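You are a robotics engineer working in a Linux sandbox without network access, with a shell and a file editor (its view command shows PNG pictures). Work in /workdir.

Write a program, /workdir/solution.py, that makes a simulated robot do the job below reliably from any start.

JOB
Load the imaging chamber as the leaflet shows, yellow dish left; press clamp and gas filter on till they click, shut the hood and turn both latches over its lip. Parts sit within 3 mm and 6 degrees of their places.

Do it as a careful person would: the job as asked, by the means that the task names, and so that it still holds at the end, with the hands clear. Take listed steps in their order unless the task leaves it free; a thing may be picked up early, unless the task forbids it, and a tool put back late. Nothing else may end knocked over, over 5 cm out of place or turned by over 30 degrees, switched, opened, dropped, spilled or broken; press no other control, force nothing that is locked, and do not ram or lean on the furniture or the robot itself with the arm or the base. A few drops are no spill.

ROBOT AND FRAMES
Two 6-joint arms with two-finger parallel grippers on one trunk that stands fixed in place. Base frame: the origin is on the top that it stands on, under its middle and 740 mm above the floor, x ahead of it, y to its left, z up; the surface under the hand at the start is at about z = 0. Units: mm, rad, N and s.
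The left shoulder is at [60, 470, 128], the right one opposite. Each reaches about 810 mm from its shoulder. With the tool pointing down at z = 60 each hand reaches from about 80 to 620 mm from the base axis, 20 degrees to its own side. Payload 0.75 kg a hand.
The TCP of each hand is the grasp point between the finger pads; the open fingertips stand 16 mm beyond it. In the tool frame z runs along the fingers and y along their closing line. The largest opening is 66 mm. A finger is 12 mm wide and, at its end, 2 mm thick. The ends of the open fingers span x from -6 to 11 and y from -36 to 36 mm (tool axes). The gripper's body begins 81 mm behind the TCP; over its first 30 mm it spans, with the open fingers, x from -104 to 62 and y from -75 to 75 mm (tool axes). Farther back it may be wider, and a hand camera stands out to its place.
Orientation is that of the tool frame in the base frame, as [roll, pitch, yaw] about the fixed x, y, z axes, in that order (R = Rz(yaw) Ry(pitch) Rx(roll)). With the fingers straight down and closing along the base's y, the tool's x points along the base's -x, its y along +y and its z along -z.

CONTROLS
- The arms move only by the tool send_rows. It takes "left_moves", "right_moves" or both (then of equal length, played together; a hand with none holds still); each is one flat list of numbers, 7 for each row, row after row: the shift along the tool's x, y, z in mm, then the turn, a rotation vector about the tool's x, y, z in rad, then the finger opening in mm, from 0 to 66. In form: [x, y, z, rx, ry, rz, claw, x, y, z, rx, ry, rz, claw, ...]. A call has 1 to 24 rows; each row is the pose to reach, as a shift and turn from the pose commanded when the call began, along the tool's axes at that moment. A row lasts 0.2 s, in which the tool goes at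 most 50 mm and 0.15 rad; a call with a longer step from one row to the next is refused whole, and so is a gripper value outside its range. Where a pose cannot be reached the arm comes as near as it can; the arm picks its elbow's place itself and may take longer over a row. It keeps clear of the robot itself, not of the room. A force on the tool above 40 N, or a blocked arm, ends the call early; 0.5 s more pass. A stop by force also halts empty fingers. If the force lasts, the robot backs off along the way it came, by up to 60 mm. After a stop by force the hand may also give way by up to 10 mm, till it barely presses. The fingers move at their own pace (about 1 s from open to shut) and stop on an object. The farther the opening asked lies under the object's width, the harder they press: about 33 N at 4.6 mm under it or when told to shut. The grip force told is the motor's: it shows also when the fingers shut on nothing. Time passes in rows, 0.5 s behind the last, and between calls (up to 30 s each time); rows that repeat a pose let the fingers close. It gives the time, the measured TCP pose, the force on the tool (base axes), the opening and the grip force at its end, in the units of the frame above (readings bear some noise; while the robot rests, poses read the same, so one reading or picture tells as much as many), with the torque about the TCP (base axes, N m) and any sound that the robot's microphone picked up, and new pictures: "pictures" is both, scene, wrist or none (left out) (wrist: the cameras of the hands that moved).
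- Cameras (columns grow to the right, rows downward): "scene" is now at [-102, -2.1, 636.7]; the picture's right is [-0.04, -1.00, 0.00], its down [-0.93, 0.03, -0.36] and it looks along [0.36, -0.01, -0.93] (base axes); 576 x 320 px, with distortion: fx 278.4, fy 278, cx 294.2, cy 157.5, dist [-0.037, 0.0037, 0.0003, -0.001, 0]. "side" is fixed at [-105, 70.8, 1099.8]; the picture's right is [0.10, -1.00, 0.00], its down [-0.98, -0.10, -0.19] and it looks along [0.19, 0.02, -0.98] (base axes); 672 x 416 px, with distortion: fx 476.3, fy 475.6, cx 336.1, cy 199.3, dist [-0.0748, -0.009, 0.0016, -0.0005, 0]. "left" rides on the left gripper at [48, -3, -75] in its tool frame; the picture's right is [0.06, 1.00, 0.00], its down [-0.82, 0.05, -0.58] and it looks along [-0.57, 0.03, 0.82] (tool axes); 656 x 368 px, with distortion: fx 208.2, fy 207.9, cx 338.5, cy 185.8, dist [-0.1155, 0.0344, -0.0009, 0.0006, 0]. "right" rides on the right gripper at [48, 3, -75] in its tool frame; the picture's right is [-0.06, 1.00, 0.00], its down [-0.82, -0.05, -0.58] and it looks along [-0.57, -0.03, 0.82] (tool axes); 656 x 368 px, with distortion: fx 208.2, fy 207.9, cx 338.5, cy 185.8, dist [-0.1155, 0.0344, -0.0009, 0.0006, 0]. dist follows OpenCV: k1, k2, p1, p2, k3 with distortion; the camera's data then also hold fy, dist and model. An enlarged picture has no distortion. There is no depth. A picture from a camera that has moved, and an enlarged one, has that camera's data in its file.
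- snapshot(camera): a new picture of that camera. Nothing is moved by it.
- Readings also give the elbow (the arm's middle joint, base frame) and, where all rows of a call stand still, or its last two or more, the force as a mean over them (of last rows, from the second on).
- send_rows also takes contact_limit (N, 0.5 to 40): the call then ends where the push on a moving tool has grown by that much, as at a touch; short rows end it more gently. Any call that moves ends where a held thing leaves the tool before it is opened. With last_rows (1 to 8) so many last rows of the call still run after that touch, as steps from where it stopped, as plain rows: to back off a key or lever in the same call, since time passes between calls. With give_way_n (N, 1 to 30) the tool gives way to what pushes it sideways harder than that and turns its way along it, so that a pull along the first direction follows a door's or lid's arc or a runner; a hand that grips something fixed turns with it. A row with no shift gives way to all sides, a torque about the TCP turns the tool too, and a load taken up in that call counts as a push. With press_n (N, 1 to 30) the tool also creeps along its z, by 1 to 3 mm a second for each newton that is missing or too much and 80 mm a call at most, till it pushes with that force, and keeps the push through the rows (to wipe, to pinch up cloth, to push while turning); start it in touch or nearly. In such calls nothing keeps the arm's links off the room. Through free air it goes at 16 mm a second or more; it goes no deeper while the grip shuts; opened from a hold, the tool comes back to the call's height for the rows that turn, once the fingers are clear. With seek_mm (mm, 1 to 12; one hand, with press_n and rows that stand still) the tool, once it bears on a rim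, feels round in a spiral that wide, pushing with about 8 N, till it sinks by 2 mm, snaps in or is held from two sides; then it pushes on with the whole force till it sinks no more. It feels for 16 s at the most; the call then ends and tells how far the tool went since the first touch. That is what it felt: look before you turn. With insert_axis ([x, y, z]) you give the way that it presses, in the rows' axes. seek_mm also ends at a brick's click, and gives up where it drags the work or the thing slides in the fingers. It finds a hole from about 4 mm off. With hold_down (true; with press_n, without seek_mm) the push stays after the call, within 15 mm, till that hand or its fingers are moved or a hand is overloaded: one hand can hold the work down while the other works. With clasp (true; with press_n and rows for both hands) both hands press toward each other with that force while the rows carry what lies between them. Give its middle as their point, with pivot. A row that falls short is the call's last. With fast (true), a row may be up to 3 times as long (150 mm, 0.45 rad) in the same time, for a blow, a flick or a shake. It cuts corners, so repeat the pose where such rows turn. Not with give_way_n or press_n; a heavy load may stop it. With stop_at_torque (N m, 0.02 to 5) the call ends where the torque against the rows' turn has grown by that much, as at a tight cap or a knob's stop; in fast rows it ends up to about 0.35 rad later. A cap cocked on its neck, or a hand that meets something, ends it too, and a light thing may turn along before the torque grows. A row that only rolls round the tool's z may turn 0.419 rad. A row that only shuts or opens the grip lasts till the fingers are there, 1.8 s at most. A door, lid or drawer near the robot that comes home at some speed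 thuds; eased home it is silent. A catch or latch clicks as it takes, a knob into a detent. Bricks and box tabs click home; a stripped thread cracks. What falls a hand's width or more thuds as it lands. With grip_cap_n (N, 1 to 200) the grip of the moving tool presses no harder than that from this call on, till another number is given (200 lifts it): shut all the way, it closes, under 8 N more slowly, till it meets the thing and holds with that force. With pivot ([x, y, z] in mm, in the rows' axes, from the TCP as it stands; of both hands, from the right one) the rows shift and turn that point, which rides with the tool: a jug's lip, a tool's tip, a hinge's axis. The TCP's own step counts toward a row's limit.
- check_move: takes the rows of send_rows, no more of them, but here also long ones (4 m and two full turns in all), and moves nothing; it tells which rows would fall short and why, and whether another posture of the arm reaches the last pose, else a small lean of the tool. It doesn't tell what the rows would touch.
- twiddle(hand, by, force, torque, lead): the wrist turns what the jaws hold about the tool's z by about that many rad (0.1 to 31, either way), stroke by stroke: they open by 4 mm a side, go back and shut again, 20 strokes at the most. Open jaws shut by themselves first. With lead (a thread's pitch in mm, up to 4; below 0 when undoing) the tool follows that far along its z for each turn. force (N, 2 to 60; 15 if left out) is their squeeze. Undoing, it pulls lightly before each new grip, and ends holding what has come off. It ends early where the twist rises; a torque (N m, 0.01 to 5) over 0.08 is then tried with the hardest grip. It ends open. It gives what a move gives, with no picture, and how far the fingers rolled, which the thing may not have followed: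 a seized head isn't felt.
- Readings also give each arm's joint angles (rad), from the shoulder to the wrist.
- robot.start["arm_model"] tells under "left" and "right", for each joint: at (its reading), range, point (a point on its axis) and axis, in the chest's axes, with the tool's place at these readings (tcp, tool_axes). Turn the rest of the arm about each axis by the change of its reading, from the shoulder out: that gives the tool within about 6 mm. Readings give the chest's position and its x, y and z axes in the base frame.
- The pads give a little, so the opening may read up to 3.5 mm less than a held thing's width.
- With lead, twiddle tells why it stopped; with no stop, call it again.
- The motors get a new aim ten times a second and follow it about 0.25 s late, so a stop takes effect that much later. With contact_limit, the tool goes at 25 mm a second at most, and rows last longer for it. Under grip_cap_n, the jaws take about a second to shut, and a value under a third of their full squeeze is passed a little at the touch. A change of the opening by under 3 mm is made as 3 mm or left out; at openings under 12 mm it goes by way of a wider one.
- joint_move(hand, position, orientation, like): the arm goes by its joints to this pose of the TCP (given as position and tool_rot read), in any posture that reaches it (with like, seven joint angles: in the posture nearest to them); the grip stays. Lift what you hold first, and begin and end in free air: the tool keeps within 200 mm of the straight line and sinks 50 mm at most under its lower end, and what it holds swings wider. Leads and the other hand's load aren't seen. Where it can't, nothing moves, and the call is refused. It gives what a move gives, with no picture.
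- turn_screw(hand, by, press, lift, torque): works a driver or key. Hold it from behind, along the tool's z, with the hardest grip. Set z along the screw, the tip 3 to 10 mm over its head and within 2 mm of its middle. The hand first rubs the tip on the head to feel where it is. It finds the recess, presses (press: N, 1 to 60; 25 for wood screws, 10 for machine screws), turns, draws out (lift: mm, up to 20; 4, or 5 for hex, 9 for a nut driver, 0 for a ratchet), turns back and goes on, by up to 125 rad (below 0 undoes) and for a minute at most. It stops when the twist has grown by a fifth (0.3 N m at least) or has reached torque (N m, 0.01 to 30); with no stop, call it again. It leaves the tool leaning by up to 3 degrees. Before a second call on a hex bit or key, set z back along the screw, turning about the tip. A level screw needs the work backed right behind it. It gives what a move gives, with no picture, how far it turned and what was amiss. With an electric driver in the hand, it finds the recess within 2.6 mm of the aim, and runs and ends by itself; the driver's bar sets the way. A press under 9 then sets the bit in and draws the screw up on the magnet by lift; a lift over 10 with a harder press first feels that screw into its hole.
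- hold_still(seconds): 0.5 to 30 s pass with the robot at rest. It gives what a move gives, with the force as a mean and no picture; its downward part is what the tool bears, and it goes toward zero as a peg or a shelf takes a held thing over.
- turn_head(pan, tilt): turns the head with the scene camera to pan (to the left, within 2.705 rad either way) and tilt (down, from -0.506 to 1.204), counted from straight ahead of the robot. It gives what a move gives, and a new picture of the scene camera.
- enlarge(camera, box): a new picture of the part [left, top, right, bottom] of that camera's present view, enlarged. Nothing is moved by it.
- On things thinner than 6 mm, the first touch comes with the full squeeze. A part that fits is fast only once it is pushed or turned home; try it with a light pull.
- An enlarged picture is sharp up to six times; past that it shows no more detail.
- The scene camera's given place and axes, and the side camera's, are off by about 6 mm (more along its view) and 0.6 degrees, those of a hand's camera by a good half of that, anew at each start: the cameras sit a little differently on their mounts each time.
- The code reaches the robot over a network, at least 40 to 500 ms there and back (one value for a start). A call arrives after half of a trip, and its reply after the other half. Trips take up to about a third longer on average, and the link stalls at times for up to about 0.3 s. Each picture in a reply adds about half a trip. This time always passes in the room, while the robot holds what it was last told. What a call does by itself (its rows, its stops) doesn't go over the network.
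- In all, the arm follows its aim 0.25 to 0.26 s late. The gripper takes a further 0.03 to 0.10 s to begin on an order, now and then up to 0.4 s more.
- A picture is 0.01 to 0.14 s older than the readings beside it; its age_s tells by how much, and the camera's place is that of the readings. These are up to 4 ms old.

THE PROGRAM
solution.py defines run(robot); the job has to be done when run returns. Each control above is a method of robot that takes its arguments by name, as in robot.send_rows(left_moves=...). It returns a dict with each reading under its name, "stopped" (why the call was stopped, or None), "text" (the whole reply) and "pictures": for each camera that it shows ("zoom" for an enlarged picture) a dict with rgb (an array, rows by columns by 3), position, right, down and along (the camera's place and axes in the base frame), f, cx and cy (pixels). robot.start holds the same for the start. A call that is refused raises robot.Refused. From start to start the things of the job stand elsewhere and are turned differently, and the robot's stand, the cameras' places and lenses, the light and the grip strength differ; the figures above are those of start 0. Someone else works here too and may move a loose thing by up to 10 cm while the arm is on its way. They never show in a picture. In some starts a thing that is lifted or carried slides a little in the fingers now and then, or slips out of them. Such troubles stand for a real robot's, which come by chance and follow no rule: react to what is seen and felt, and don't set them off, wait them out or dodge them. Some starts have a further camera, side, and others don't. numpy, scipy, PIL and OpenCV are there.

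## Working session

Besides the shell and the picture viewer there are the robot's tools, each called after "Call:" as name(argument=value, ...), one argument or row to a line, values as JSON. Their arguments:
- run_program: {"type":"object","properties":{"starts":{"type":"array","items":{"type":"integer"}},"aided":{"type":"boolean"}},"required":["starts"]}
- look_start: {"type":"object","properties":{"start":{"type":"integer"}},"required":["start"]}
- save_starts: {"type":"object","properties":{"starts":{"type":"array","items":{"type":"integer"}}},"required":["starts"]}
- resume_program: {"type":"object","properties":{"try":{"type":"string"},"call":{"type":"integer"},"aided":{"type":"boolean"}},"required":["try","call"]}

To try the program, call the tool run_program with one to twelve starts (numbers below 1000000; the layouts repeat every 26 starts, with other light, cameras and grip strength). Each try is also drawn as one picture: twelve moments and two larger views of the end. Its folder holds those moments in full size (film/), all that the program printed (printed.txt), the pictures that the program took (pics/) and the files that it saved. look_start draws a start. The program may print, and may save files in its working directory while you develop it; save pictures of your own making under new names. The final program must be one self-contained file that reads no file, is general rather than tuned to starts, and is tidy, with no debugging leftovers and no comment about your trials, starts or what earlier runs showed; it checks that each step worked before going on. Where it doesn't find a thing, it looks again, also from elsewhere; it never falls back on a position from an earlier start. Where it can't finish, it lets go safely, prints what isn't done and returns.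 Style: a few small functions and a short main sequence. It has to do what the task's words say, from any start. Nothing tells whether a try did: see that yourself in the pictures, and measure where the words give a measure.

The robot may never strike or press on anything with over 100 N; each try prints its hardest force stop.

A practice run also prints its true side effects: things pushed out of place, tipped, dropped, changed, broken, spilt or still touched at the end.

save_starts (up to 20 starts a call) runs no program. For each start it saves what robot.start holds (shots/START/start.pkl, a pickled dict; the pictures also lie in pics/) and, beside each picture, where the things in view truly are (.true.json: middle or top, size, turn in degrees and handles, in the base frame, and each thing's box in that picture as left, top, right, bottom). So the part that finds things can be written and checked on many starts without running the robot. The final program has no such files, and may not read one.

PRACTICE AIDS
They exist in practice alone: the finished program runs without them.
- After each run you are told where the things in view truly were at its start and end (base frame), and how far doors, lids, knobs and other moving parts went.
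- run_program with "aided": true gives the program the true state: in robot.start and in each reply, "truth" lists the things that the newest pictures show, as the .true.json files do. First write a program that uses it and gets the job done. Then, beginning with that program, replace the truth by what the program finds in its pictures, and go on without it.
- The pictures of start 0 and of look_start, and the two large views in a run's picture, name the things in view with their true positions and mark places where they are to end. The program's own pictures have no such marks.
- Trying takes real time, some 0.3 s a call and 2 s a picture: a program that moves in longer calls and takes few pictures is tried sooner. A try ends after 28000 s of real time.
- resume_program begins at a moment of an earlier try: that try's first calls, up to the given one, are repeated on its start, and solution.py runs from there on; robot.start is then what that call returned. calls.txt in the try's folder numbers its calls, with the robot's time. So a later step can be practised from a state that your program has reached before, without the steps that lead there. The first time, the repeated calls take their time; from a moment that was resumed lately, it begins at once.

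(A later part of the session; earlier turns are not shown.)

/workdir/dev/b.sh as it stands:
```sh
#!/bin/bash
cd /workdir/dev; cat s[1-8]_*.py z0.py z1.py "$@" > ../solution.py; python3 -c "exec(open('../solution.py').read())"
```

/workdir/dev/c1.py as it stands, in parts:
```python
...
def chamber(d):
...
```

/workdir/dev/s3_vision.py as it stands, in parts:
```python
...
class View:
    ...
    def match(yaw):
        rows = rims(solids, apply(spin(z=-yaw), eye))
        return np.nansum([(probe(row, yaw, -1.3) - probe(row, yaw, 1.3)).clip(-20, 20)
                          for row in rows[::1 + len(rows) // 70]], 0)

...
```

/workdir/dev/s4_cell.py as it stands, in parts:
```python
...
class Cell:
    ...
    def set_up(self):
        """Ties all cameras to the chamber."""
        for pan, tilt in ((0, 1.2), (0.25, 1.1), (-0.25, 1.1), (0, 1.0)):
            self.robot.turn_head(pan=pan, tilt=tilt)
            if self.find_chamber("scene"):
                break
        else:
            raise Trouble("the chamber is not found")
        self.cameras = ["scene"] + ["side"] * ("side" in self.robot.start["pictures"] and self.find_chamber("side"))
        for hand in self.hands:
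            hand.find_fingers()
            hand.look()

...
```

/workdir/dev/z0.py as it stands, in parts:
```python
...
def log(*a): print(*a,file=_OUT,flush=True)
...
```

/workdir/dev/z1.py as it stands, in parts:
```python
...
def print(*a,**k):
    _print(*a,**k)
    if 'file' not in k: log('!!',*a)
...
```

View /workdir/pics/m.png

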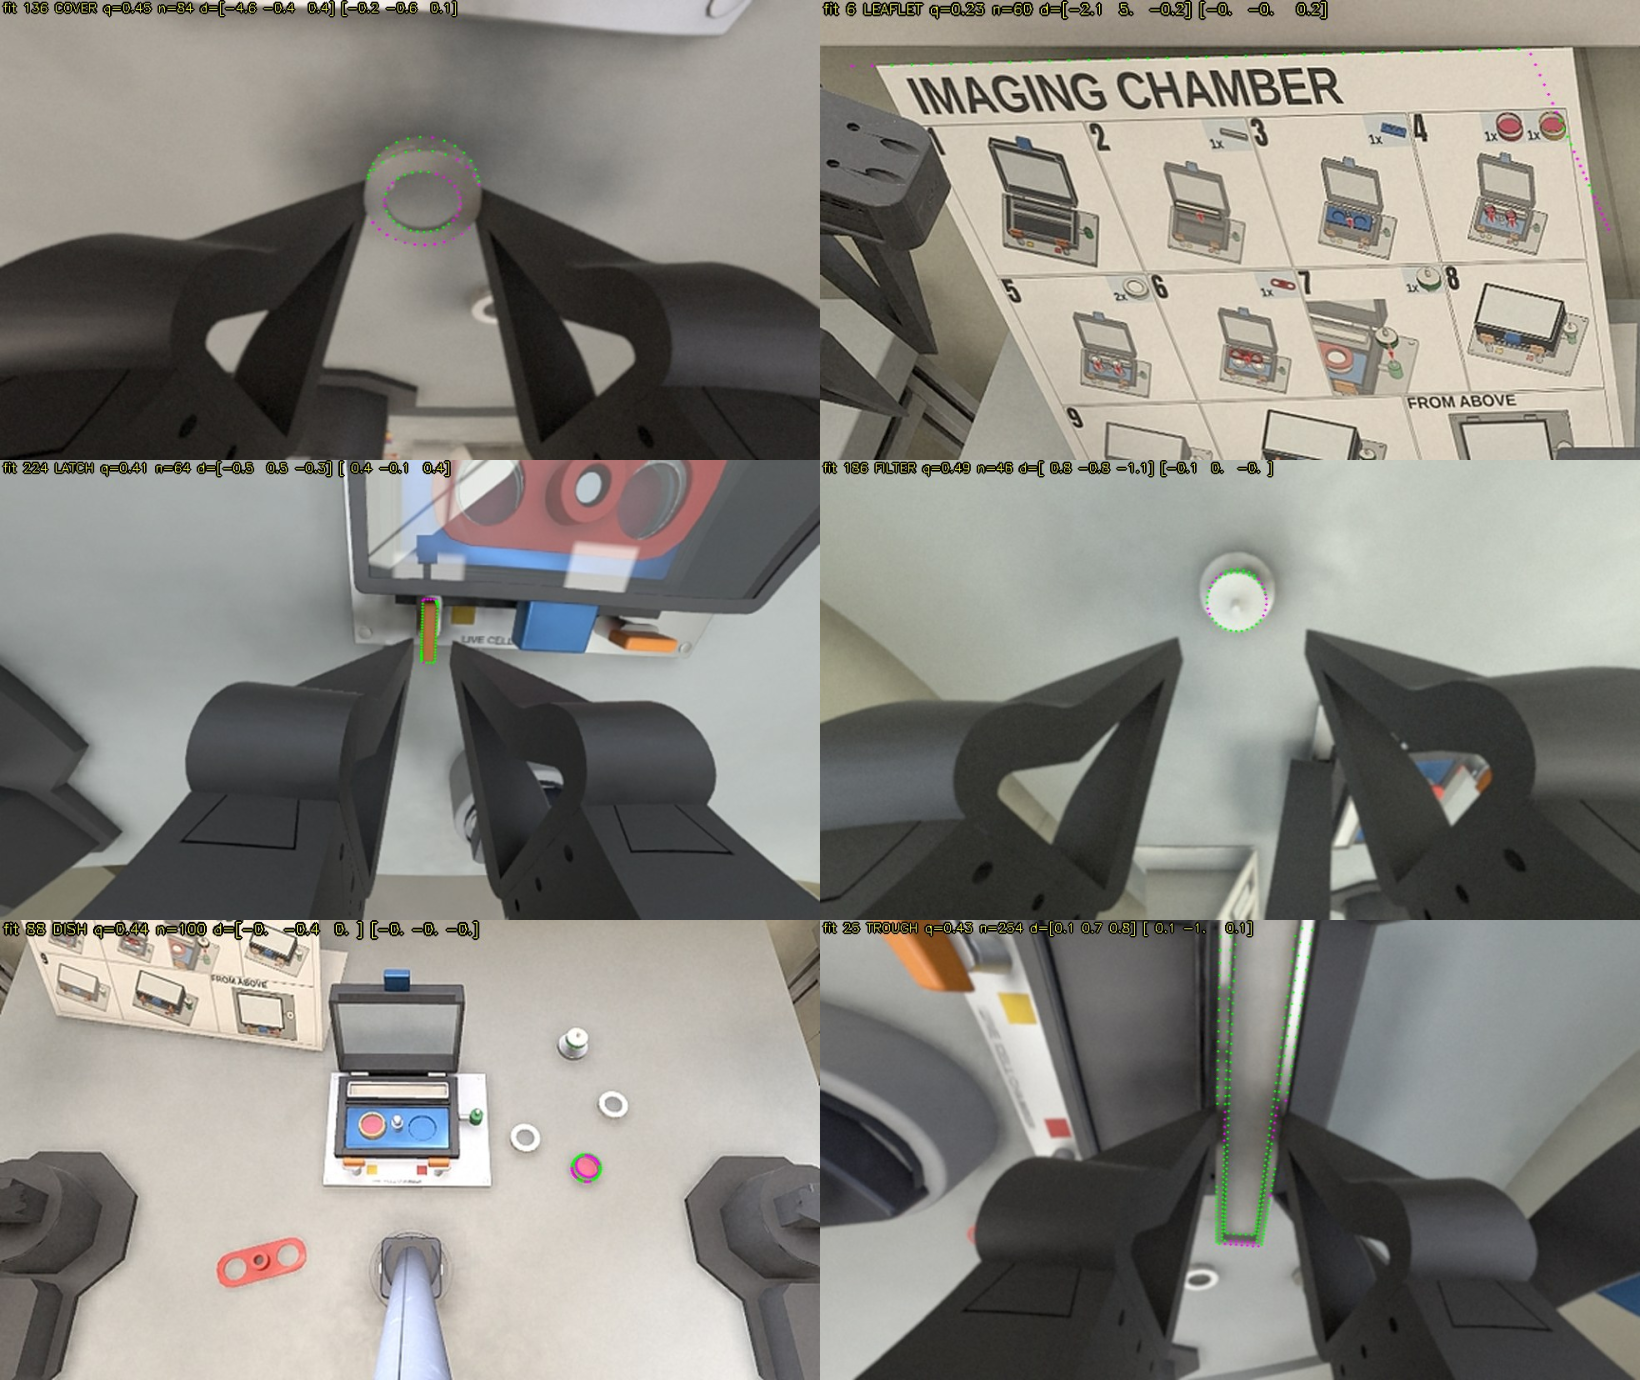

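```bash
cd /workdir; python3 - <<'E'
import re,glob,numpy as np,collections
D=collections.defaultdict(list)
for d in sorted(glob.glob('runs/03[1-6]_*')):
    L=open(d+'/log.txt').read().split('\n'); prev=None; name=None; off=0
    for l in L:
        if l.startswith('>> pick'): name=l.split()[2] if 'cover' in l or 'dish' not in l else 'dish'
        if l.startswith('>> set_down') or l.startswith('!!'): name=None
        if l.startswith('   offset'): off=float(l.split()[2])
        m=re.match(r'(left|right) t=\d+ rows (\d+) at \[(.*?)\] F \[(.*?)\] open ([\d.]+)',l)
        if m:
            cur=(np.array(m[3].split(),float),np.array(m[4].split(),float),float(m[5]))
            if name and prev and prev[2]-cur[2]>12 and cur[0][2]<60: D[name].append((*np.round(cur[0]-prev[0],1),prev[1][2],cur[1][2],prev[0][2]-off))
            prev=cur
for k,v in D.items():
    v=np.array(v); r=np.hypot(v[:,0],v[:,1]); print(k,len(v),'shift median %.1f p90 %.1f max %.1f'%(np.median(r),np.percentile(r,90),r.max()),'dz %.1f'%np.median(v[:,2]),'Fz',np.percentile(v[:,3],[50,90]),np.percentile(v[:,4],[50,90]))
v=np.array(D['cover']); v=v[np.argsort(v[:,5])]; print(np.c_[v[:,5],np.hypot(v[:,0],v[:,1]),v[:,3],v[:,4]].round(1).T.tolist())
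E
```

```text
trough 34 shift median 0.5 p90 0.9 max 2.1 dz -0.7 Fz [4.85 5.6 ] [4.7  6.27]
carrier 28 shift median 0.4 p90 0.9 max 1.3 dz -0.5 Fz [5.1  6.13] [5.3  6.96]
dish 57 shift median 0.3 p90 0.8 max 1.5 dz -0.4 Fz [4.9  5.82] [4.6  7.94]
cover 54 shift median 0.7 p90 3.4 max 6.2 dz -0.3 Fz [5.   6.57] [ 6.35 10.07]
clamp 29 shift median 0.4 p90 1.0 max 1.2 dz -0.5 Fz [5.2 5.9] [5.5  7.46]
gas 26 shift median 0.7 p90 1.3 max 1.6 dz -0.6 Fz [4.5 5.3] [5.5  6.95]
[[17.9, 18.1, 18.1, 18.2, 18.2, 18.2, 18.3, 18.3, 18.4, 18.4, 18.5, 18.6, 18.6, 18.6, 18.7, 18.7, 18.7, 18.7, 18.8, 18.8, 18.9, 19.0, 19.0, 19.0, 19.0, 19.0, 19.0, 19.0, 19.0, 19.1, 19.2, 19.3, 19.3, 19.4, 19.4, 19.4, 19.5, 19.5, 19.5, 19.6, 19.6, 19.6, 19.7, 19.8, 19.8, 19.8, 19.8, 19.8, 20.0, 20.0, 20.3, 20.6, 45.9, 46.8], [3.0, 0.3, 6.2, 0.3, 0.8, 0.9, 0.4, 1.0, 3.3, 1.6, 1.6, 0.4, 0.3, 0.6, 0.6, 0.4, 4.5, 0.1, 1.0, 0.5, 2.4, 0.2, 0.7, 0.4, 3.5, 1.0, 0.2, 0.1, 0.3, 2.1, 0.6, 0.6, 0.6, 0.1, 3.0, 4.2, 3.9, 0.5, 0.9, 0.1, 0.9, 2.6, 0.9, 2.0, 2.7, 0.5, 0.1, 1.5, 0.2, 0.3, 0.1, 5.0, 0.7, 0.3], [5.2, 2.9, 7.7, 5.7, 5.3, 3.9, 5.3, 6.5, 9.1, 3.7, 5.7, 5.8, 5.8, 4.6, 5.0, 4.7, 7.0, 5.0, 4.6, 4.7, 9.8, 4.3, 4.7, 4.8, 5.1, 4.7, 5.0, 4.4, 4.6, 6.2, 4.1, 5.4, 5.8, 5.6, 5.6, 4.6, 6.9, 5.5, 4.8, 4.7, 4.7, 6.6, 5.3, 5.3, 5.2, 4.4, 4.6, 4.2, 4.9, 4.5, 5.6, 4.3, 4.7, 3.9], [4.9, 4.4, 10.0, 6.9, 6.6, 5.4, 9.4, 10.7, 11.0, 9.2, 11.2, 5.7, 5.5, 9.8, 2.4, 6.8, 9.0, 7.6, 7.5, 9.8, 10.1, 5.5, 10.6, 8.6, 8.0, 5.7, 6.1, 4.3, 2.5, 6.6, 5.0, 3.8, 7.7, 6.4, 4.1, 10.2, 4.9, 5.7, 7.1, 6.5, 4.5, 7.1, 6.3, 4.4, 8.6, 5.3, 3.8, 3.8, 6.7, 4.7, 4.3, 1.9, 4.1, 3.5]]
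```

```bash
cd /workdir/dev; python3 - <<'E'
def sub(f,a,b):
    s=open(f).read(); assert s.count(a)==1,(f,a,s.count(a)); open(f,'w').write(s.replace(a,b))
sub('s4_cell.py','''        """Ties all cameras to the chamber."""
''','''        """Ties all cameras to the chamber."""
        self.mounts = {}
''')
E
cat s[1-8]_*.py > /tmp/final.py; awk 'length>120{print FILENAME": "FNR": "length}' /tmp/final.py; python3 -m pyflakes /tmp/final.py 2>&1 | head; python3 - <<'E'
import ast,re,collections
src=open('/tmp/final.py').read(); t=ast.parse(src)
names=set()
for n in ast.walk(t):
    if isinstance(n,(ast.FunctionDef,ast.ClassDef)): names.add(n.name)
    if isinstance(n,ast.Name) and isinstance(n.ctx,ast.Store): names.add(n.id)
    if isinstance(n,ast.Attribute) and isinstance(n.ctx,ast.Store): names.add(n.attr)
    if isinstance(n,ast.alias): names.add(n.asname or n.name)
    if isinstance(n,ast.arg): names.add(n.arg)
print([n for n in names if len(re.findall(r'\b'+re.escape(n)+r'\b',src))<2])
print(sorted(((n.end_lineno-n.lineno+1,n.name) for n in ast.walk(t) if isinstance(n,ast.FunctionDef)),reverse=True)[:12], len(src.split('\n')))
E
```

```text
python3.13: No module named pyflakes
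['run']
[(38, 'search'), (31, 'turn_latch'), (27, 'shut_hood'), (27, 'fit_once'), (21, 'pick'), (20, 'travel'), (19, 'look'), (18, 'plan_grip'), (16, 'load'), (14, 'outlooks'), (13, 'set_up'), (13, 'put_back')] 1111
```

```bash
cd /workdir/dev; mkdir -p old/v36; cp s[1-8]_*.py old/v36/; ./b.sh
```

```text
(no output)
```

Call:
run_program(
  starts=[57,58,59,60,61,62,64,79,80,82],
  aided=true,
)

```text
start 57: the program ran to its end; ended at 727 s after 462 calls; force stops 0; side effects: none; picture: runs/037_start57/film.png
truly, at the start (base frame, mm): wick trough middle [320.0, 253.0, 10.0], turned -70.0 degrees; dish carrier middle [203.0, 255.0, 17.0], turned -103.0 degrees; imaging dish middle [5.0, -228.0, 7.0], turned -60.0 degrees; dish cover middle [176.0, -170.0, 5.0], turned -121.0 degrees; imaging dish middle [24.0, -157.0, 7.0], turned -109.0 degrees; dish cover middle [276.0, -218.0, 5.0], turned -80.0 degrees; dish clamp middle [8.0, 130.0, 8.0], turned -97.0 degrees; gas filter middle [404.0, -208.0, 24.0], turned -106.0 degrees; chamber hood middle [316.0, 20.0, 85.0], turned to 105.0 degrees (shut 0.0, open 105.0); left hood latch middle [137.0, 76.0, 38.0], turned to 0.0 degrees (shut 90.0, open 0.0); right hood latch middle [137.0, -36.0, 38.0], turned to 0.0 degrees (shut 90.0, open 0.0); leaflet middle [487.0, 376.0, 133.0], turned -92.0 degrees; filter peg middle [404.0, -208.0, 7.0], turned -106.0 degrees
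truly, at the end (base frame, mm): wick trough middle [248.0, 20.0, 26.0], turned -90.0 degrees; dish carrier middle [195.0, 19.0, 33.0], turned -90.0 degrees; imaging dish middle [196.0, 53.0, 26.0], turned -61.0 degrees; dish cover middle [196.0, 52.0, 31.0], turned -121.0 degrees; imaging dish middle [196.0, -14.0, 26.0], turned -109.0 degrees; dish cover middle [195.0, -15.0, 31.0], turned -110.0 degrees; dish clamp middle [195.0, 19.0, 45.0], turned -90.0 degrees; gas filter middle [215.0, -90.0, 42.0], turned -107.0 degrees; leaflet middle [487.0, 376.0, 133.0], turned -92.0 degrees; filter peg middle [403.0, -208.0, 7.0], turned -106.0 degrees
truly, parts that move: chamber hood turns from 0 (shut) to 105 (open) degrees: 105 at the start, -0 to 105 on the way, -0 at the end; left hood latch turns from 90 (shut) to 0 (open) degrees: 0 at the start, 0 to 90 on the way, 90 at the end; right hood latch turns from 90 (shut) to 0 (open) degrees: 0 at the start, 0 to 90 on the way, 90 at the end
The chamber is loaded, shut and latched.

start 58: the program ran to its end; ended at 723 s after 479 calls; force stops 0; side effects: none; picture: runs/037_start58/film.png
truly, at the start (base frame, mm): wick trough middle [261.0, 282.0, 10.0], turned -91.0 degrees; dish carrier middle [145.0, 277.0, 17.0], turned -82.0 degrees; imaging dish middle [53.0, -254.0, 7.0], turned -99.0 degrees; dish cover middle [218.0, -136.0, 5.0], turned -72.0 degrees; imaging dish middle [92.0, -104.0, 7.0], turned -107.0 degrees; dish cover middle [225.0, -219.0, 5.0], turned -91.0 degrees; dish clamp middle [25.0, 292.0, 8.0], turned -59.0 degrees; gas filter middle [307.0, -167.0, 24.0], turned -61.0 degrees; chamber hood middle [266.0, 70.0, 85.0], turned to 105.0 degrees (shut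 0.0, open 105.0); leaflet middle [401.0, 338.0, 133.0], turned -92.0 degrees; right hood latch middle [87.0, 14.0, 38.0], turned to 0.0 degrees (shut 90.0, open 0.0); filter peg middle [307.0, -167.0, 7.0], turned -61.0 degrees; left hood latch middle [87.0, 126.0, 38.0], turned to 0.0 degrees (shut 90.0, open 0.0)
truly, at the end (base frame, mm): wick trough middle [197.0, 69.0, 26.0], turned -90.0 degrees; dish carrier middle [146.0, 69.0, 33.0], turned -90.0 degrees; imaging dish middle [147.0, 104.0, 26.0], turned -100.0 degrees; dish cover middle [146.0, 35.0, 31.0], turned -73.0 degrees; imaging dish middle [146.0, 36.0, 26.0], turned -102.0 degrees; dish cover middle [147.0, 104.0, 31.0], turned -105.0 degrees; dish clamp middle [146.0, 69.0, 45.0], turned -90.0 degrees; gas filter middle [165.0, -40.0, 42.0], turned -60.0 degrees; leaflet middle [401.0, 338.0, 133.0], turned -92.0 degrees; filter peg middle [307.0, -167.0, 7.0], turned -61.0 degrees; left hood latch middle [88.0, 125.0, 38.0], turned to 90.0 degrees (shut 90.0, open 0.0)
truly, parts that move: chamber hood turns from 0 (shut) to 105 (open) degrees: 105 at the start, -0 to 105 on the way, -0 at the end; right hood latch turns from 90 (shut) to 0 (open) degrees: 0 at the start, 0 to 90 on the way, 90 at the end; left hood latch turns from 90 (shut) to 0 (open) degrees: 0 at the start, 0 to 90 on the way, 90 at the end
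the red dish is not where it was
The chamber is loaded, shut and latched.

start 59: the program ran to its end; ended at 695 s after 457 calls; force stops 0; side effects: none; picture: runs/037_start59/film.png
truly, at the start (base frame, mm): wick trough middle [313.0, 283.0, 10.0], turned -87.0 degrees; dish carrier middle [202.0, 242.0, 17.0], turned -71.0 degrees; imaging dish middle [98.0, -301.0, 7.0], turned -85.0 degrees; dish cover middle [279.0, -223.0, 5.0], turned -99.0 degrees; imaging dish middle [68.0, -100.0, 7.0], turned -91.0 degrees; dish cover middle [234.0, -299.0, 5.0], turned -92.0 degrees; dish clamp middle [43.0, 227.0, 8.0], turned -83.0 degrees; gas filter middle [369.0, -166.0, 24.0], turned -96.0 degrees; chamber hood middle [316.0, 20.0, 85.0], turned to 105.0 degrees (shut 0.0, open 105.0); filter peg middle [369.0, -166.0, 7.0], turned -96.0 degrees; right hood latch middle [137.0, -36.0, 38.0], turned to 0.0 degrees (shut 90.0, open 0.0); leaflet middle [453.0, 349.0, 133.0], turned -93.0 degrees; left hood latch middle [137.0, 76.0, 38.0], turned to 0.0 degrees (shut 90.0, open 0.0)
truly, at the end (base frame, mm): wick trough middle [247.0, 20.0, 26.0], turned -90.0 degrees; dish carrier middle [197.0, 19.0, 33.0], turned -90.0 degrees; imaging dish middle [197.0, 53.0, 26.0], turned -84.0 degrees; dish cover middle [196.0, -15.0, 31.0], turned -98.0 degrees; imaging dish middle [196.0, -15.0, 26.0], turned -90.0 degrees; dish cover middle [197.0, 53.0, 31.0], turned -93.0 degrees; dish clamp middle [197.0, 19.0, 45.0], turned -90.0 degrees; gas filter middle [215.0, -90.0, 42.0], turned -80.0 degrees; leaflet middle [453.0, 349.0, 133.0], turned -93.0 degrees; filter peg middle [368.0, -166.0, 7.0], turned -96.0 degrees
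truly, parts that move: chamber hood turns from 0 (shut) to 105 (open) degrees: 105 at the start, -0 to 105 on the way, -0 at the end; right hood latch turns from 90 (shut) to 0 (open) degrees: 0 at the start, 0 to 90 on the way, 90 at the end; left hood latch turns from 90 (shut) to 0 (open) degrees: 0 at the start, 0 to 90 on the way, 90 at the end
The chamber is loaded, shut and latched.

start 60: the program ran to its end; ended at 835 s after 524 calls; force stops 0; side effects: none; picture: runs/037_start60/film.png
truly, at the start (base frame, mm): wick trough middle [274.0, 217.0, 10.0], turned -91.0 degrees; dish carrier middle [205.0, 242.0, 17.0], turned -87.0 degrees; imaging dish middle [27.0, -271.0, 7.0], turned -120.0 degrees; dish cover middle [214.0, -161.0, 5.0], turned -75.0 degrees; imaging dish middle [72.0, -164.0, 7.0], turned -68.0 degrees; dish cover middle [310.0, -177.0, 5.0], turned -70.0 degrees; dish clamp middle [56.0, 256.0, 8.0], turned -75.0 degrees; gas filter middle [381.0, -177.0, 24.0], turned -59.0 degrees; chamber hood middle [316.0, 20.0, 85.0], turned to 105.0 degrees (shut 0.0, open 105.0); filter peg middle [381.0, -177.0, 7.0], turned -59.0 degrees; left hood latch middle [137.0, 76.0, 38.0], turned to 0.0 degrees (shut 90.0, open 0.0); right hood latch middle [137.0, -36.0, 38.0], turned to 0.0 degrees (shut 90.0, open 0.0); leaflet middle [452.0, 387.0, 133.0], turned -101.0 degrees
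truly, at the end (base frame, mm): wick trough middle [248.0, 19.0, 26.0], turned -90.0 degrees; dish carrier middle [195.0, 19.0, 33.0], turned -90.0 degrees; imaging dish middle [196.0, 54.0, 26.0], turned -119.0 degrees; dish cover middle [195.0, 53.0, 31.0], turned -75.0 degrees; imaging dish middle [196.0, -14.0, 26.0], turned -105.0 degrees; dish cover middle [195.0, -13.0, 31.0], turned -71.0 degrees; dish clamp middle [195.0, 19.0, 45.0], turned -89.0 degrees; gas filter middle [215.0, -90.0, 42.0], turned -60.0 degrees; leaflet middle [452.0, 387.0, 133.0], turned -101.0 degrees; filter peg middle [381.0, -177.0, 7.0], turned -59.0 degrees
truly, parts that move: chamber hood turns from 0 (shut) to 105 (open) degrees: 105 at the start, -0 to 105 on the way, -0 at the end; left hood latch turns from 90 (shut) to 0 (open) degrees: 0 at the start, 0 to 90 on the way, 90 at the end; right hood latch turns from 90 (shut) to 0 (open) degrees: 0 at the start, 0 to 90 on the way, 90 at the end
the left hand was stopped: stopped in row 6 (left hand): the held thing left the tool; the commanded pose is now the measured one
the left hand was stopped: stopped in row 8 (left hand): the held thing left the tool; the commanded pose is now the measured one
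The chamber is loaded, shut and latched.

start 61: the program ran to its end; ended at 279 s after 151 calls; force stops 2, the hardest at 40 N; side effects: none; picture: runs/037_start61/film.png
truly, at the start (base frame, mm): wick trough middle [237.0, 330.0, 10.0], turned -79.0 degrees; dish carrier middle [150.0, 306.0, 17.0], turned -97.0 degrees; imaging dish middle [-3.0, -167.0, 7.0], turned -80.0 degrees; dish cover middle [157.0, -150.0, 5.0], turned -90.0 degrees; imaging dish middle [92.0, -132.0, 7.0], turned -114.0 degrees; dish cover middle [22.0, -90.0, 5.0], turned -73.0 degrees; dish clamp middle [7.0, 206.0, 8.0], turned -76.0 degrees; gas filter middle [280.0, -200.0, 24.0], turned -107.0 degrees; leaflet middle [402.0, 367.0, 133.0], turned -92.0 degrees; filter peg middle [280.0, -200.0, 7.0], turned -107.0 degrees; chamber hood middle [266.0, 70.0, 85.0], turned to 105.0 degrees (shut 0.0, open 105.0)
truly, at the end (base frame, mm): wick trough middle [197.0, 70.0, 26.0], turned -90.0 degrees; dish carrier middle [153.0, 345.0, 17.0], turned -132.0 degrees; imaging dish middle [-3.0, -167.0, 7.0], turned -80.0 degrees; dish cover middle [157.0, -150.0, 5.0], turned -90.0 degrees; imaging dish middle [92.0, -132.0, 7.0], turned -114.0 degrees; dish cover middle [22.0, -90.0, 5.0], turned -73.0 degrees; dish clamp middle [7.0, 206.0, 8.0], turned -76.0 degrees; gas filter middle [280.0, -200.0, 24.0], turned -107.0 degrees; leaflet middle [402.0, 367.0, 133.0], turned -92.0 degrees; filter peg middle [280.0, -200.0, 7.0], turned -107.0 degrees; chamber hood middle [266.0, 70.0, 85.0], turned to 105.0 degrees (shut 0.0, open 105.0); left hood latch middle [87.0, 126.0, 38.0], turned to 0.0 degrees (shut 90.0, open 0.0)
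truly, parts that move: chamber hood turns from 0 (shut) to 105 (open) degrees: 105 at the start, 105 to 105 on the way, 105 at the end; left hood latch turns from 90 (shut) to 0 (open) degrees: 0 at the start, 0 to 0 on the way, 0 at the end; right hood latch turns from 90 (shut) to 0 (open) degrees: 0 at the start, 0 to 0 on the way, 0 at the end
the carrier has been moved
the carrier has turned in the fingers
the left hand was stopped: stopped in row 7 (left hand): the force on the tool passed its limit at 40 N (the readings are from after the stop); the commanded pose is now the measured one
the left hand was stopped: stopped in row 8 (left hand): the force on the tool passed its limit at 40 N (the readings are from after the stop); the commanded pose is now the measured one
the left hand was stopped: out of reach
Not done: load the carrier, load the yellow dish, load the red dish, load the cover of the yellow dish, load the cover of the red dish, load the clamp, load the gas filter, shut the hood, turn the left latch, turn the right latch

start 62: the program ran to its end; ended at 1002 s after 645 calls; force stops 0; side effects: none; picture: runs/037_start62/film.png
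truly, at the start (base frame, mm): wick trough middle [304.0, 240.0, 10.0], turned -83.0 degrees; dish carrier middle [212.0, 256.0, 17.0], turned -82.0 degrees; imaging dish middle [62.0, -135.0, 7.0], turned -58.0 degrees; dish cover middle [177.0, -154.0, 5.0], turned -103.0 degrees; imaging dish middle [91.0, -213.0, 7.0], turned -108.0 degrees; dish cover middle [114.0, -298.0, 5.0], turned -62.0 degrees; dish clamp middle [89.0, 213.0, 8.0], turned -105.0 degrees; gas filter middle [302.0, -259.0, 24.0], turned -90.0 degrees; chamber hood middle [316.0, 20.0, 85.0], turned to 105.0 degrees (shut 0.0, open 105.0); right hood latch middle [137.0, -36.0, 38.0], turned to 0.0 degrees (shut 90.0, open 0.0); filter peg middle [302.0, -259.0, 7.0], turned -90.0 degrees; left hood latch middle [137.0, 76.0, 38.0], turned to 0.0 degrees (shut 90.0, open 0.0); leaflet middle [443.0, 404.0, 133.0], turned -89.0 degrees
truly, at the end (base frame, mm): wick trough middle [247.0, 19.0, 26.0], turned -90.0 degrees; dish carrier middle [196.0, 19.0, 33.0], turned -90.0 degrees; imaging dish middle [196.0, 54.0, 26.0], turned -74.0 degrees; dish cover middle [197.0, 55.0, 31.0], turned -104.0 degrees; imaging dish middle [196.0, -14.0, 26.0], turned -108.0 degrees; dish cover middle [196.0, -15.0, 31.0], turned -63.0 degrees; dish clamp middle [196.0, 19.0, 45.0], turned -90.0 degrees; gas filter middle [215.0, -90.0, 42.0], turned -91.0 degrees; leaflet middle [443.0, 404.0, 133.0], turned -89.0 degrees; filter peg middle [301.0, -259.0, 7.0], turned -90.0 degrees
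truly, parts that move: chamber hood turns from 0 (shut) to 105 (open) degrees: 105 at the start, -0 to 105 on the way, -0 at the end; right hood latch turns from 90 (shut) to 0 (open) degrees: 0 at the start, 0 to 90 on the way, 90 at the end; left hood latch turns from 90 (shut) to 0 (open) degrees: 0 at the start, 0 to 90 on the way, 90 at the end
the yellow dish does not go into its place
The chamber is loaded, shut and latched.

start 64: the program ran to its end; ended at 669 s after 452 calls; force stops 0; side effects: none; picture: runs/037_start64/film.png
truly, at the start (base frame, mm): wick trough middle [327.0, 219.0, 10.0], turned -92.0 degrees; dish carrier middle [192.0, 222.0, 17.0], turned -81.0 degrees; imaging dish middle [150.0, -290.0, 7.0], turned -91.0 degrees; dish cover middle [70.0, -71.0, 5.0], turned -71.0 degrees; imaging dish middle [48.0, -184.0, 7.0], turned -87.0 degrees; dish cover middle [229.0, -291.0, 5.0], turned -109.0 degrees; dish clamp middle [65.0, 202.0, 8.0], turned -73.0 degrees; gas filter middle [358.0, -155.0, 24.0], turned -88.0 degrees; chamber hood middle [316.0, 20.0, 85.0], turned to 105.0 degrees (shut 0.0, open 105.0); left hood latch middle [137.0, 76.0, 38.0], turned to 0.0 degrees (shut 90.0, open 0.0); filter peg middle [358.0, -155.0, 7.0], turned -88.0 degrees; right hood latch middle [137.0, -36.0, 38.0], turned to 0.0 degrees (shut 90.0, open 0.0); leaflet middle [464.0, 382.0, 133.0], turned -93.0 degrees
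truly, at the end (base frame, mm): wick trough middle [247.0, 20.0, 26.0], turned -90.0 degrees; dish carrier middle [196.0, 19.0, 33.0], turned -90.0 degrees; imaging dish middle [196.0, 53.0, 26.0], turned -94.0 degrees; dish cover middle [196.0, 52.0, 31.0], turned -102.0 degrees; imaging dish middle [196.0, -15.0, 26.0], turned -88.0 degrees; dish cover middle [196.0, -15.0, 31.0], turned -109.0 degrees; dish clamp middle [196.0, 19.0, 45.0], turned -90.0 degrees; gas filter middle [215.0, -90.0, 42.0], turned -73.0 degrees; leaflet middle [464.0, 382.0, 133.0], turned -93.0 degrees; filter peg middle [358.0, -155.0, 7.0], turned -88.0 degrees
truly, parts that move: chamber hood turns from 0 (shut) to 105 (open) degrees: 105 at the start, -0 to 105 on the way, -0 at the end; left hood latch turns from 90 (shut) to 0 (open) degrees: 0 at the start, 0 to 90 on the way, 90 at the end; right hood latch turns from 90 (shut) to 0 (open) degrees: 0 at the start, 0 to 90 on the way, 90 at the end
The chamber is loaded, shut and latched.

start 79: the program ran to its end; ended at 989 s after 490 calls; force stops 0; side effects: none; picture: runs/037_start79/film.png
truly, at the start (base frame, mm): wick trough middle [253.0, 232.0, 10.0], turned -86.0 degrees; dish carrier middle [171.0, 263.0, 17.0], turned -93.0 degrees; imaging dish middle [99.0, -271.0, 7.0], turned -90.0 degrees; dish cover middle [76.0, -176.0, 5.0], turned -74.0 degrees; imaging dish middle [12.0, -108.0, 7.0], turned -80.0 degrees; dish cover middle [173.0, -203.0, 5.0], turned -128.0 degrees; dish clamp middle [90.0, 270.0, 8.0], turned -87.0 degrees; gas filter middle [309.0, -230.0, 24.0], turned -101.0 degrees; leaflet middle [393.0, 366.0, 133.0], turned -87.0 degrees; chamber hood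 middle [266.0, 20.0, 85.0], turned to 105.0 degrees (shut 0.0, open 105.0); right hood latch middle [87.0, -36.0, 38.0], turned to 0.0 degrees (shut 90.0, open 0.0); filter peg middle [309.0, -230.0, 7.0], turned -101.0 degrees; left hood latch middle [87.0, 76.0, 38.0], turned to 0.0 degrees (shut 90.0, open 0.0)
truly, at the end (base frame, mm): wick trough middle [197.0, 20.0, 26.0], turned -90.0 degrees; dish carrier middle [146.0, 19.0, 33.0], turned -90.0 degrees; imaging dish middle [147.0, 54.0, 26.0], turned -90.0 degrees; dish cover middle [147.0, 53.0, 31.0], turned -73.0 degrees; imaging dish middle [146.0, -15.0, 26.0], turned -64.0 degrees; dish cover middle [146.0, -15.0, 31.0], turned -128.0 degrees; dish clamp middle [146.0, 19.0, 45.0], turned -90.0 degrees; gas filter middle [165.0, -90.0, 42.0], turned -82.0 degrees; leaflet middle [393.0, 366.0, 133.0], turned -87.0 degrees; filter peg middle [309.0, -230.0, 7.0], turned -101.0 degrees
truly, parts that move: chamber hood turns from 0 (shut) to 105 (open) degrees: 105 at the start, -0 to 105 on the way, -0 at the end; right hood latch turns from 90 (shut) to 0 (open) degrees: 0 at the start, 0 to 90 on the way, 90 at the end; left hood latch turns from 90 (shut) to 0 (open) degrees: 0 at the start, 0 to 90 on the way, 90 at the end
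the left hand was stopped: stopped in row 10 (left hand): the held thing left the tool; the commanded pose is now the measured one
the yellow dish is not where it was
The chamber is loaded, shut and latched.

start 80: the program ran to its end; ended at 930 s after 484 calls; force stops 0; side effects: none; picture: runs/037_start80/film.png
truly, at the start (base frame, mm): wick trough middle [260.0, 280.0, 10.0], turned -92.0 degrees; dish carrier middle [155.0, 281.0, 17.0], turned -107.0 degrees; imaging dish middle [8.0, -217.0, 7.0], turned -100.0 degrees; dish cover middle [158.0, -110.0, 5.0], turned -101.0 degrees; imaging dish middle [9.0, -129.0, 7.0], turned -115.0 degrees; dish cover middle [212.0, -211.0, 5.0], turned -102.0 degrees; dish clamp middle [11.0, 239.0, 8.0], turned -70.0 degrees; gas filter middle [306.0, -193.0, 24.0], turned -81.0 degrees; chamber hood middle [266.0, 70.0, 85.0], turned to 105.0 degrees (shut 0.0, open 105.0); right hood latch middle [87.0, 14.0, 38.0], turned to 0.0 degrees (shut 90.0, open 0.0); filter peg middle [306.0, -193.0, 7.0], turned -81.0 degrees; leaflet middle [394.0, 328.0, 133.0], turned -90.0 degrees; left hood latch middle [87.0, 126.0, 38.0], turned to 0.0 degrees (shut 90.0, open 0.0)
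truly, at the end (base frame, mm): wick trough middle [198.0, 70.0, 26.0], turned -90.0 degrees; dish carrier middle [146.0, 69.0, 33.0], turned -90.0 degrees; imaging dish middle [146.0, 103.0, 26.0], turned -106.0 degrees; dish cover middle [146.0, 103.0, 31.0], turned -79.0 degrees; imaging dish middle [146.0, 36.0, 26.0], turned -85.0 degrees; dish cover middle [146.0, 36.0, 31.0], turned -102.0 degrees; dish clamp middle [146.0, 69.0, 45.0], turned -90.0 degrees; gas filter middle [165.0, -40.0, 42.0], turned -81.0 degrees; leaflet middle [394.0, 328.0, 133.0], turned -90.0 degrees; filter peg middle [306.0, -193.0, 7.0], turned -81.0 degrees; left hood latch middle [88.0, 125.0, 38.0], turned to 90.0 degrees (shut 90.0, open 0.0)
truly, parts that move: chamber hood turns from 0 (shut) to 105 (open) degrees: 105 at the start, -0 to 105 on the way, -0 at the end; right hood latch turns from 90 (shut) to 0 (open) degrees: 0 at the start, 0 to 90 on the way, 90 at the end; left hood latch turns from 90 (shut) to 0 (open) degrees: 0 at the start, 0 to 90 on the way, 90 at the end
the carrier is not where it was
The chamber is loaded, shut and latched.

start 82: the program ran to its end; ended at 729 s after 453 calls; force stops 0; side effects: none; picture: runs/037_start82/film.png
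truly, at the start (base frame, mm): wick trough middle [240.0, 294.0, 10.0], turned -81.0 degrees; dish carrier middle [141.0, 305.0, 17.0], turned -81.0 degrees; imaging dish middle [36.0, -251.0, 7.0], turned -88.0 degrees; dish cover middle [136.0, -123.0, 5.0], turned -83.0 degrees; imaging dish middle [53.0, -165.0, 7.0], turned -64.0 degrees; dish cover middle [232.0, -248.0, 5.0], turned -62.0 degrees; dish clamp middle [16.0, 290.0, 8.0], turned -94.0 degrees; gas filter middle [297.0, -145.0, 24.0], turned -105.0 degrees; chamber hood middle [266.0, 70.0, 85.0], turned to 105.0 degrees (shut 0.0, open 105.0); filter peg middle [297.0, -145.0, 7.0], turned -105.0 degrees; right hood latch middle [87.0, 14.0, 38.0], turned to 0.0 degrees (shut 90.0, open 0.0); leaflet middle [394.0, 403.0, 133.0], turned -91.0 degrees; left hood latch middle [87.0, 126.0, 38.0], turned to 0.0 degrees (shut 90.0, open 0.0)
truly, at the end (base frame, mm): wick trough middle [197.0, 70.0, 26.0], turned -90.0 degrees; dish carrier middle [145.0, 70.0, 33.0], turned -90.0 degrees; imaging dish middle [146.0, 104.0, 26.0], turned -88.0 degrees; dish cover middle [146.0, 104.0, 31.0], turned -99.0 degrees; imaging dish middle [146.0, 36.0, 26.0], turned -63.0 degrees; dish cover middle [146.0, 35.0, 31.0], turned -62.0 degrees; dish clamp middle [145.0, 70.0, 45.0], turned -90.0 degrees; gas filter middle [165.0, -40.0, 42.0], turned -105.0 degrees; leaflet middle [394.0, 403.0, 133.0], turned -91.0 degrees; filter peg middle [296.0, -146.0, 7.0], turned -105.0 degrees; left hood latch middle [88.0, 125.0, 38.0], turned to 90.0 degrees (shut 90.0, open 0.0)
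truly, parts that move: chamber hood turns from 0 (shut) to 105 (open) degrees: 105 at the start, -0 to 105 on the way, -0 at the end; right hood latch turns from 90 (shut) to 0 (open) degrees: 0 at the start, 0 to 90 on the way, 90 at the end; left hood latch turns from 90 (shut) to 0 (open) degrees: 0 at the start, 0 to 90 on the way, 90 at the end
The chamber is loaded, shut and latched.
```

```bash
cd /workdir; python3 dev/stats.py runs/037_* | grep seated | sed "s/'!! The chamber is loaded[^']*'//" | cut -c1-130; sed -n '/>> load carrier/,$p' runs/037_start61/log.txt | grep -v -E "look err|>> offset|marks" | cut -c1-200 | head -90
```

```text
    seated 1.7/0.8 0.7/-0.0 0.6/-0.1 0.6/-0.1 0.7/-0.9 0.2/-0.6 | relower {} | []
    seated 0.9/1.1 0.5/0.1 0.3/-0.4 0.7/-0.1 1.2/-0.8 0.2/-0.7 | relower {} | ['!! the red dish is not where it was@red dish', ]
    seated 1.2/0.5 0.5/-0.2 0.5/0.0 0.3/0.0 0.6/-0.7 1.1/-0.6 | relower {} | []
    seated 0.9/0.9 0.3/0.7 0.5/0.1 1.2/0.1 0.4/-0.6 1.0/-0.3 | relower {} | ['!! the left hand was stopped: stopped in row 6 (left
    seated 0.9/0.2 | relower {} | ['!! the carrier has been moved@carrier', '!! the carrier has turned in the fingers@carrier', '!
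    seated 0.4/0.6 0.2/0.6 0.8/0.6 0.4/0.2 1.0/0.2 0.6/-0.2 | relower {'yellow dish': 8} | ['!! the yellow dish does not go into i
    seated 0.5/1.5 0.3/0.2 0.7/-0.2 0.3/0.1 0.4/-0.8 0.7/-0.5 | relower {} | []
    seated 0.9/0.4 0.8/-0.1 0.4/-0.0 0.4/0.2 0.3/-0.4 0.9/-0.6 | relower {} | ['!! the left hand was stopped: stopped in row 10 (l
    seated 0.7/-1.1 0.2/0.6 0.7/0.6 0.7/0.3 1.1/0.1 0.8/-0.5 | relower {} | ['!! the carrier is not where it was@carrier', ]
    seated 0.8/0.3 0.1/0.6 0.8/0.1 0.5/0.1 1.2/-0.5 0.7/-0.6 | relower {} | []
>> load carrier
    fit 34 CARRIER q=0.96 n=251 d=[-0.7 -1.   0. ] [ 0. -0.  0.]
    fit 35 DISH q=0.66 n=100 d=[ 0.4 -1.1  0. ] [-0.  0.  0.]
    fit 36 DISH q=0.53 n=100 d=[ 0.4 -0.5  0. ] [-0. -0. -0.]
    fit 37 COVER q=0.88 n=102 d=[-0.4  0.1 -0.1] [ 0.  0. -0.]
    fit 38 COVER q=0.92 n=102 d=[-0.8  0.3 -0.1] [0. 0. 0.]
    fit 39 CLAMP q=0.99 n=220 d=[ 0.   0.1 -0. ] [ 0.  0. -0.]
    fit 40 FILTER q=0.72 n=49 d=[-0.2 -0.  -0. ] [-0. -0. -0.]
>> plan_grip carrier
   plan left yaw -98.0 lean -0.0 [-2.6  0.  27. ] seat yaw -90.0 2.0s
>> pick carrier
left t=144 rows 1 at [239.  470.9 255. ] F [ 6.9 -0.5  4.5] open 32.2 
left t=144 rows 1 at [238.9 470.9 254.9] F [ 6.7 -0.8  4.7] open 32.2 
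left t=149 rows 16 at [139.9 298.8  82.9] F [-0.2 -0.4  5.3] open 32.2 
left t=150 rows 1 at [139.8 298.9  82.6] F [0.3 0.6 5. ] open 32.2 
    fit 43 CARRIER q=0.26 n=165 d=[-23.9 -13.9  -1.1] [0.1 0.  2. ]
    fit 44 CARRIER q=0.80 n=166 d=[-17.2  53.8  -0.8] [0.4 0.2 1.9]
   offset 58.43 -0.84 [-17.2  53.8  -0.8] [0.  0.  1.9]
!! the carrier has been moved
>> let_go
left t=154 rows 1 at [140.8 302.6  82.1] F [ 1.9 -1.5  1.9] open 41.2 
left t=156 rows 6 at [141.1 301.8 109.8] F [ 0.5 -0.9 -6.4] open 41.2 
left t=160 rows 16 at [248.5 470.7 260.8] F [-4.6 -2.  -6.8] open 41.2 
>> load carrier
    fit 45 CARRIER q=0.95 n=193 d=[-0.1 -1.4 -0. ] [ 0.  -0.  -0.1]
    fit 46 DISH q=0.66 n=100 d=[ 0.4 -1.1  0. ] [-0.  0.  0.]
    fit 47 DISH q=0.53 n=100 d=[ 0.4 -0.5  0. ] [-0. -0. -0.]
    fit 48 COVER q=0.88 n=102 d=[-0.4  0.1 -0.1] [ 0.  0. -0.]
    fit 49 COVER q=0.92 n=102 d=[-0.8  0.3 -0.1] [0. 0. 0.]
    fit 50 CLAMP q=0.99 n=220 d=[ 0.   0.1 -0. ] [ 0.  0. -0.]
    fit 51 FILTER q=0.69 n=49 d=[-0.2 -0.  -0. ] [-0. -0. -0.]
>> plan_grip carrier
   plan left yaw -66.0 lean 9.0 [-4.4 -2.5 27.2] seat yaw -60.0 1.4s
>> pick carrier
left t=165 rows 1 at [239.3 471.3 256.1] F [3.6 0.7 1.4] open 32.2 
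left t=166 rows 1 at [239.2 471.3 256.1] F [3.5 0.6 2.2] open 32.2 
left t=170 rows 16 at [123.7 350.7  98.5] F [1.2 1.4 5.7] open 32.2 
left t=171 rows 1 at [123.6 350.8  98.4] F [1.  0.  4.2] open 32.2 
    fit 54 CARRIER q=0.60 n=217 d=[ 0.4 -0.5 -1.2] [-0.2  0.1 -0.1]
    fit 55 CARRIER q=0.60 n=217 d=[ 0.4 -0.6 -1.3] [-0.3  0.2 -0.2]
   offset 0.87 -1.23 [ 0.4 -0.5 -1.2] [ 0.   0.  -0.1]
left t=176 rows 12 at [124.1 349.8  54. ] F [0.6 0.1 5.2] open 32.2 
  settled miss [-0.4  0.1 -0.9] [ 0.3  0.3 -0.2] sag [ -0.7 -12.7  -7.5   2.6  -1.7  -1.7]
left t=177 rows 1 at [124.  349.9  53.8] F [0.5 0.1 4.9] open 32.2 
    fit 57 CARRIER q=0.61 n=196 d=[-0.1 -1.1 -0. ] [-0.3  0.4  0.1]
   offset 1.63 -1.27 [ 0.3 -1.6 -1.3] [0. 0. 0.]
left t=180 rows 9 at [124.3 348.5  28.5] F [ 0.8 -0.4  5.7] open 32.2 
  settled miss [-0.7  0.3 -0.5] [0.4 0.1 0.1] sag [-3.8 -9.9 -8.1  3.9 -0.2 -6.4]
left t=181 rows 1 at [124.2 348.7  28.3] F [ 0.  -1.1  5.2] open 32.2 
    fit 59 CARRIER q=0.73 n=178 d=[ 0.6 -0.4 -0.4] [-0.4  0.3 -0.1]
   offset 2.34 -1.65 [ 0.9 -2.  -1.6] [ 0.   0.  -0.1]
left t=183 rows 3 at [124.7 349.2  24.3] F [0.2 2.2 4.6] open 32.2 
left t=185 rows 1 at [124.8 348.4  24. ] F [ 0.9 -0.7  5.3] open 15.1 
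left t=187 rows 6 at [125.6 347.6  50.4] F [  1.1  -0.6 -10.4] open 15.1 
left t=188 rows 1 at [125.7 347.4  50.6] F [ 1.7 -0.6 -9.2] open 15.1 
    fit 61 CARRIER q=0.89 n=148 d=[0.3 0.2 0. ] [-0.5  0.2 -0.1]
>> set_down carrier
left t=196 rows 25 at [136.   61.   81.8] F [-2.9 12.6 -2.2] open 15.1 
left t=197 rows 1 at [136.   60.9  81.9] F [-2.6 11.6 -2.8] open 15.1 
    fit 63 CARRIER q=0.19 n=156 d=[ 3.3  1.2 -5.1] [-1.3 -8.5 -1.1]
    fit 64 CARRIER q=0.64 n=167 d=[ 3.4 -5.6 -0.5] [-20.3 -11.9   2.4]
!! the carrier has turned in the fingers
left t=200 rows 1 at [136.9  60.5  79.6] F [-2.1  9.8 -2.6] open 15.1 
>> put_back carrier
left t=201 rows 3 at [137.4  60.6  93.2] F [ 0.3 -2.3 -7.9] open 15.1 
left t=207 rows 22 at [121.1 355.  236.1] F [ 2.1 -5.6  5. ] open 15.1 
left t=215 rows 38 at [126.7 345.1  75.7] F [ 3.4 -5.3 -6.7] open 15.1 stopped in row 7 (left hand): the force on the tool passed its limit at 40 N (the readings are from after the stop); the commande
  settled miss [ -5.6  10.  -39.3] [2.5 1.6 0.3] sag [0. 0. 0. 0. 0. 0.]
!! the left hand was stopped: stopped in row 7 (left hand): the force on the tool passed its limit at 40 N (the readings are from after the stop); the commanded pose is now the measured one
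left t=216 rows 1 at [126.7 345.   75.9] F [ 4.1 -5.  -5.2] open 15.1  stops so far: 1, the hardest at 40 N
>> put_back carrier
left t=218 rows 3 at [125.2 347.5  95.3] F [ 1.6 -0.7 -7.9] open 15.1  stops so far: 1, the hardest at 40 N
left t=221 rows 9 at [122.1 353.9 233.2] F [ 1.6 -0.7  3.7] open 15.1  stops so far: 1, the hardest at 40 N
left t=229 rows 37 at [128.  344.9  64.2] F [ 3.1 -5.2 -7.8] open 10.4 stopped in row 8 (left hand): the force on the tool passed its limit at 40 N (the readings are from after the stop); the commande
  settled miss [ -6.9  10.2 -27.7] [2.2 1.7 0.2] sag [0. 0. 0. 0. 0. 0.]
!! the left hand was stopped: stopped in row 8 (left hand): the force on the tool passed its limit at 40 N (the readings are from after the stop); the commanded pose is now the measured one
left t=230 rows 1 at [127.9 345.   64.5] F [-0.9 -2.4 -6. ] open 10.4  stops so far: 2, the hardest at 40 N
>> let_go
left t=232 rows 1 at [127.7 344.8  64.6] F [-0.8 -1.2 -0.5] open 19.3  stops so far: 2, the hardest at 40 N
left t=234 rows 7 at [128.7 343.5  91.7] F [ 1.6 -0.7 -6.7] open 19.3  stops so far: 2, the hardest at 40 N
left t=238 rows 16 at [249.7 471.3 258. ] F [-4.8 -1.3 -6.5] open 19.3  stops so far: 2, the hardest at 40 N
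>> load carrier
    fit 65 CARRIER q=0.93 n=250 d=[-0.3  0.8 -0.8] [-0.   0.1 -0.3]
    fit 66 DISH q=0.66 n=100 d=[ 0.4 -1.1  0. ] [-0.  0.  0.]
    fit 67 DISH q=0.47 n=100 d=[ 0.4 -0.4  0. ] [-0. -0. -0.]
    fit 68 COVER q=0.87 n=102 d=[-0.4  0.1 -0.1] [ 0.  0. -0.]
    fit 69 COVER q=0.92 n=102 d=[-0.8  0.3 -0.1] [0. 0. 0.]
    fit 70 CLAMP q=0.99 n=220 d=[ 0.   0.1 -0. ] [ 0.  0. -0.]
    fit 71 FILTER q=0.69 n=49 d=[-0.2 -0.  -0. ] [-0. -0. -0.]
>> plan_grip carrier
```

```bash
cd /workdir; python3 - <<'E'
import cv2,numpy as np
r='runs/037_start61/'
ims=[cv2.resize(cv2.imread(r+'fit_%03d.jpg'%n),(700,393),interpolation=cv2.INTER_AREA) for n in (45,54,64)]
import glob
f=sorted(glob.glob(r+'film/*')); print(f)
ims.append(cv2.resize(cv2.imread(f[8]),(700,393),interpolation=cv2.INTER_CUBIC))
ims=[(255*(i/255.)**0.7).astype(np.uint8) for i in ims]
cv2.imwrite('pics/m.png',np.vstack([np.hstack(ims[:2]),np.hstack(ims[2:])]))
E
```

```text
['runs/037_start61/film/00_0s.png', 'runs/037_start61/film/01_20s.png', 'runs/037_start61/film/02_34s.png', 'runs/037_start61/film/03_50s.png', 'runs/037_start61/film/04_60s.png', 'runs/037_start61/film/05_78s.png', 'runs/037_start61/film/06_102s.png', 'runs/037_start61/film/07_131s.png', 'runs/037_start61/film/08_160s.png', 'runs/037_start61/film/09_195s.png', 'runs/037_start61/film/10_240s.png', 'runs/037_start61/film/11_279s.png']
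```

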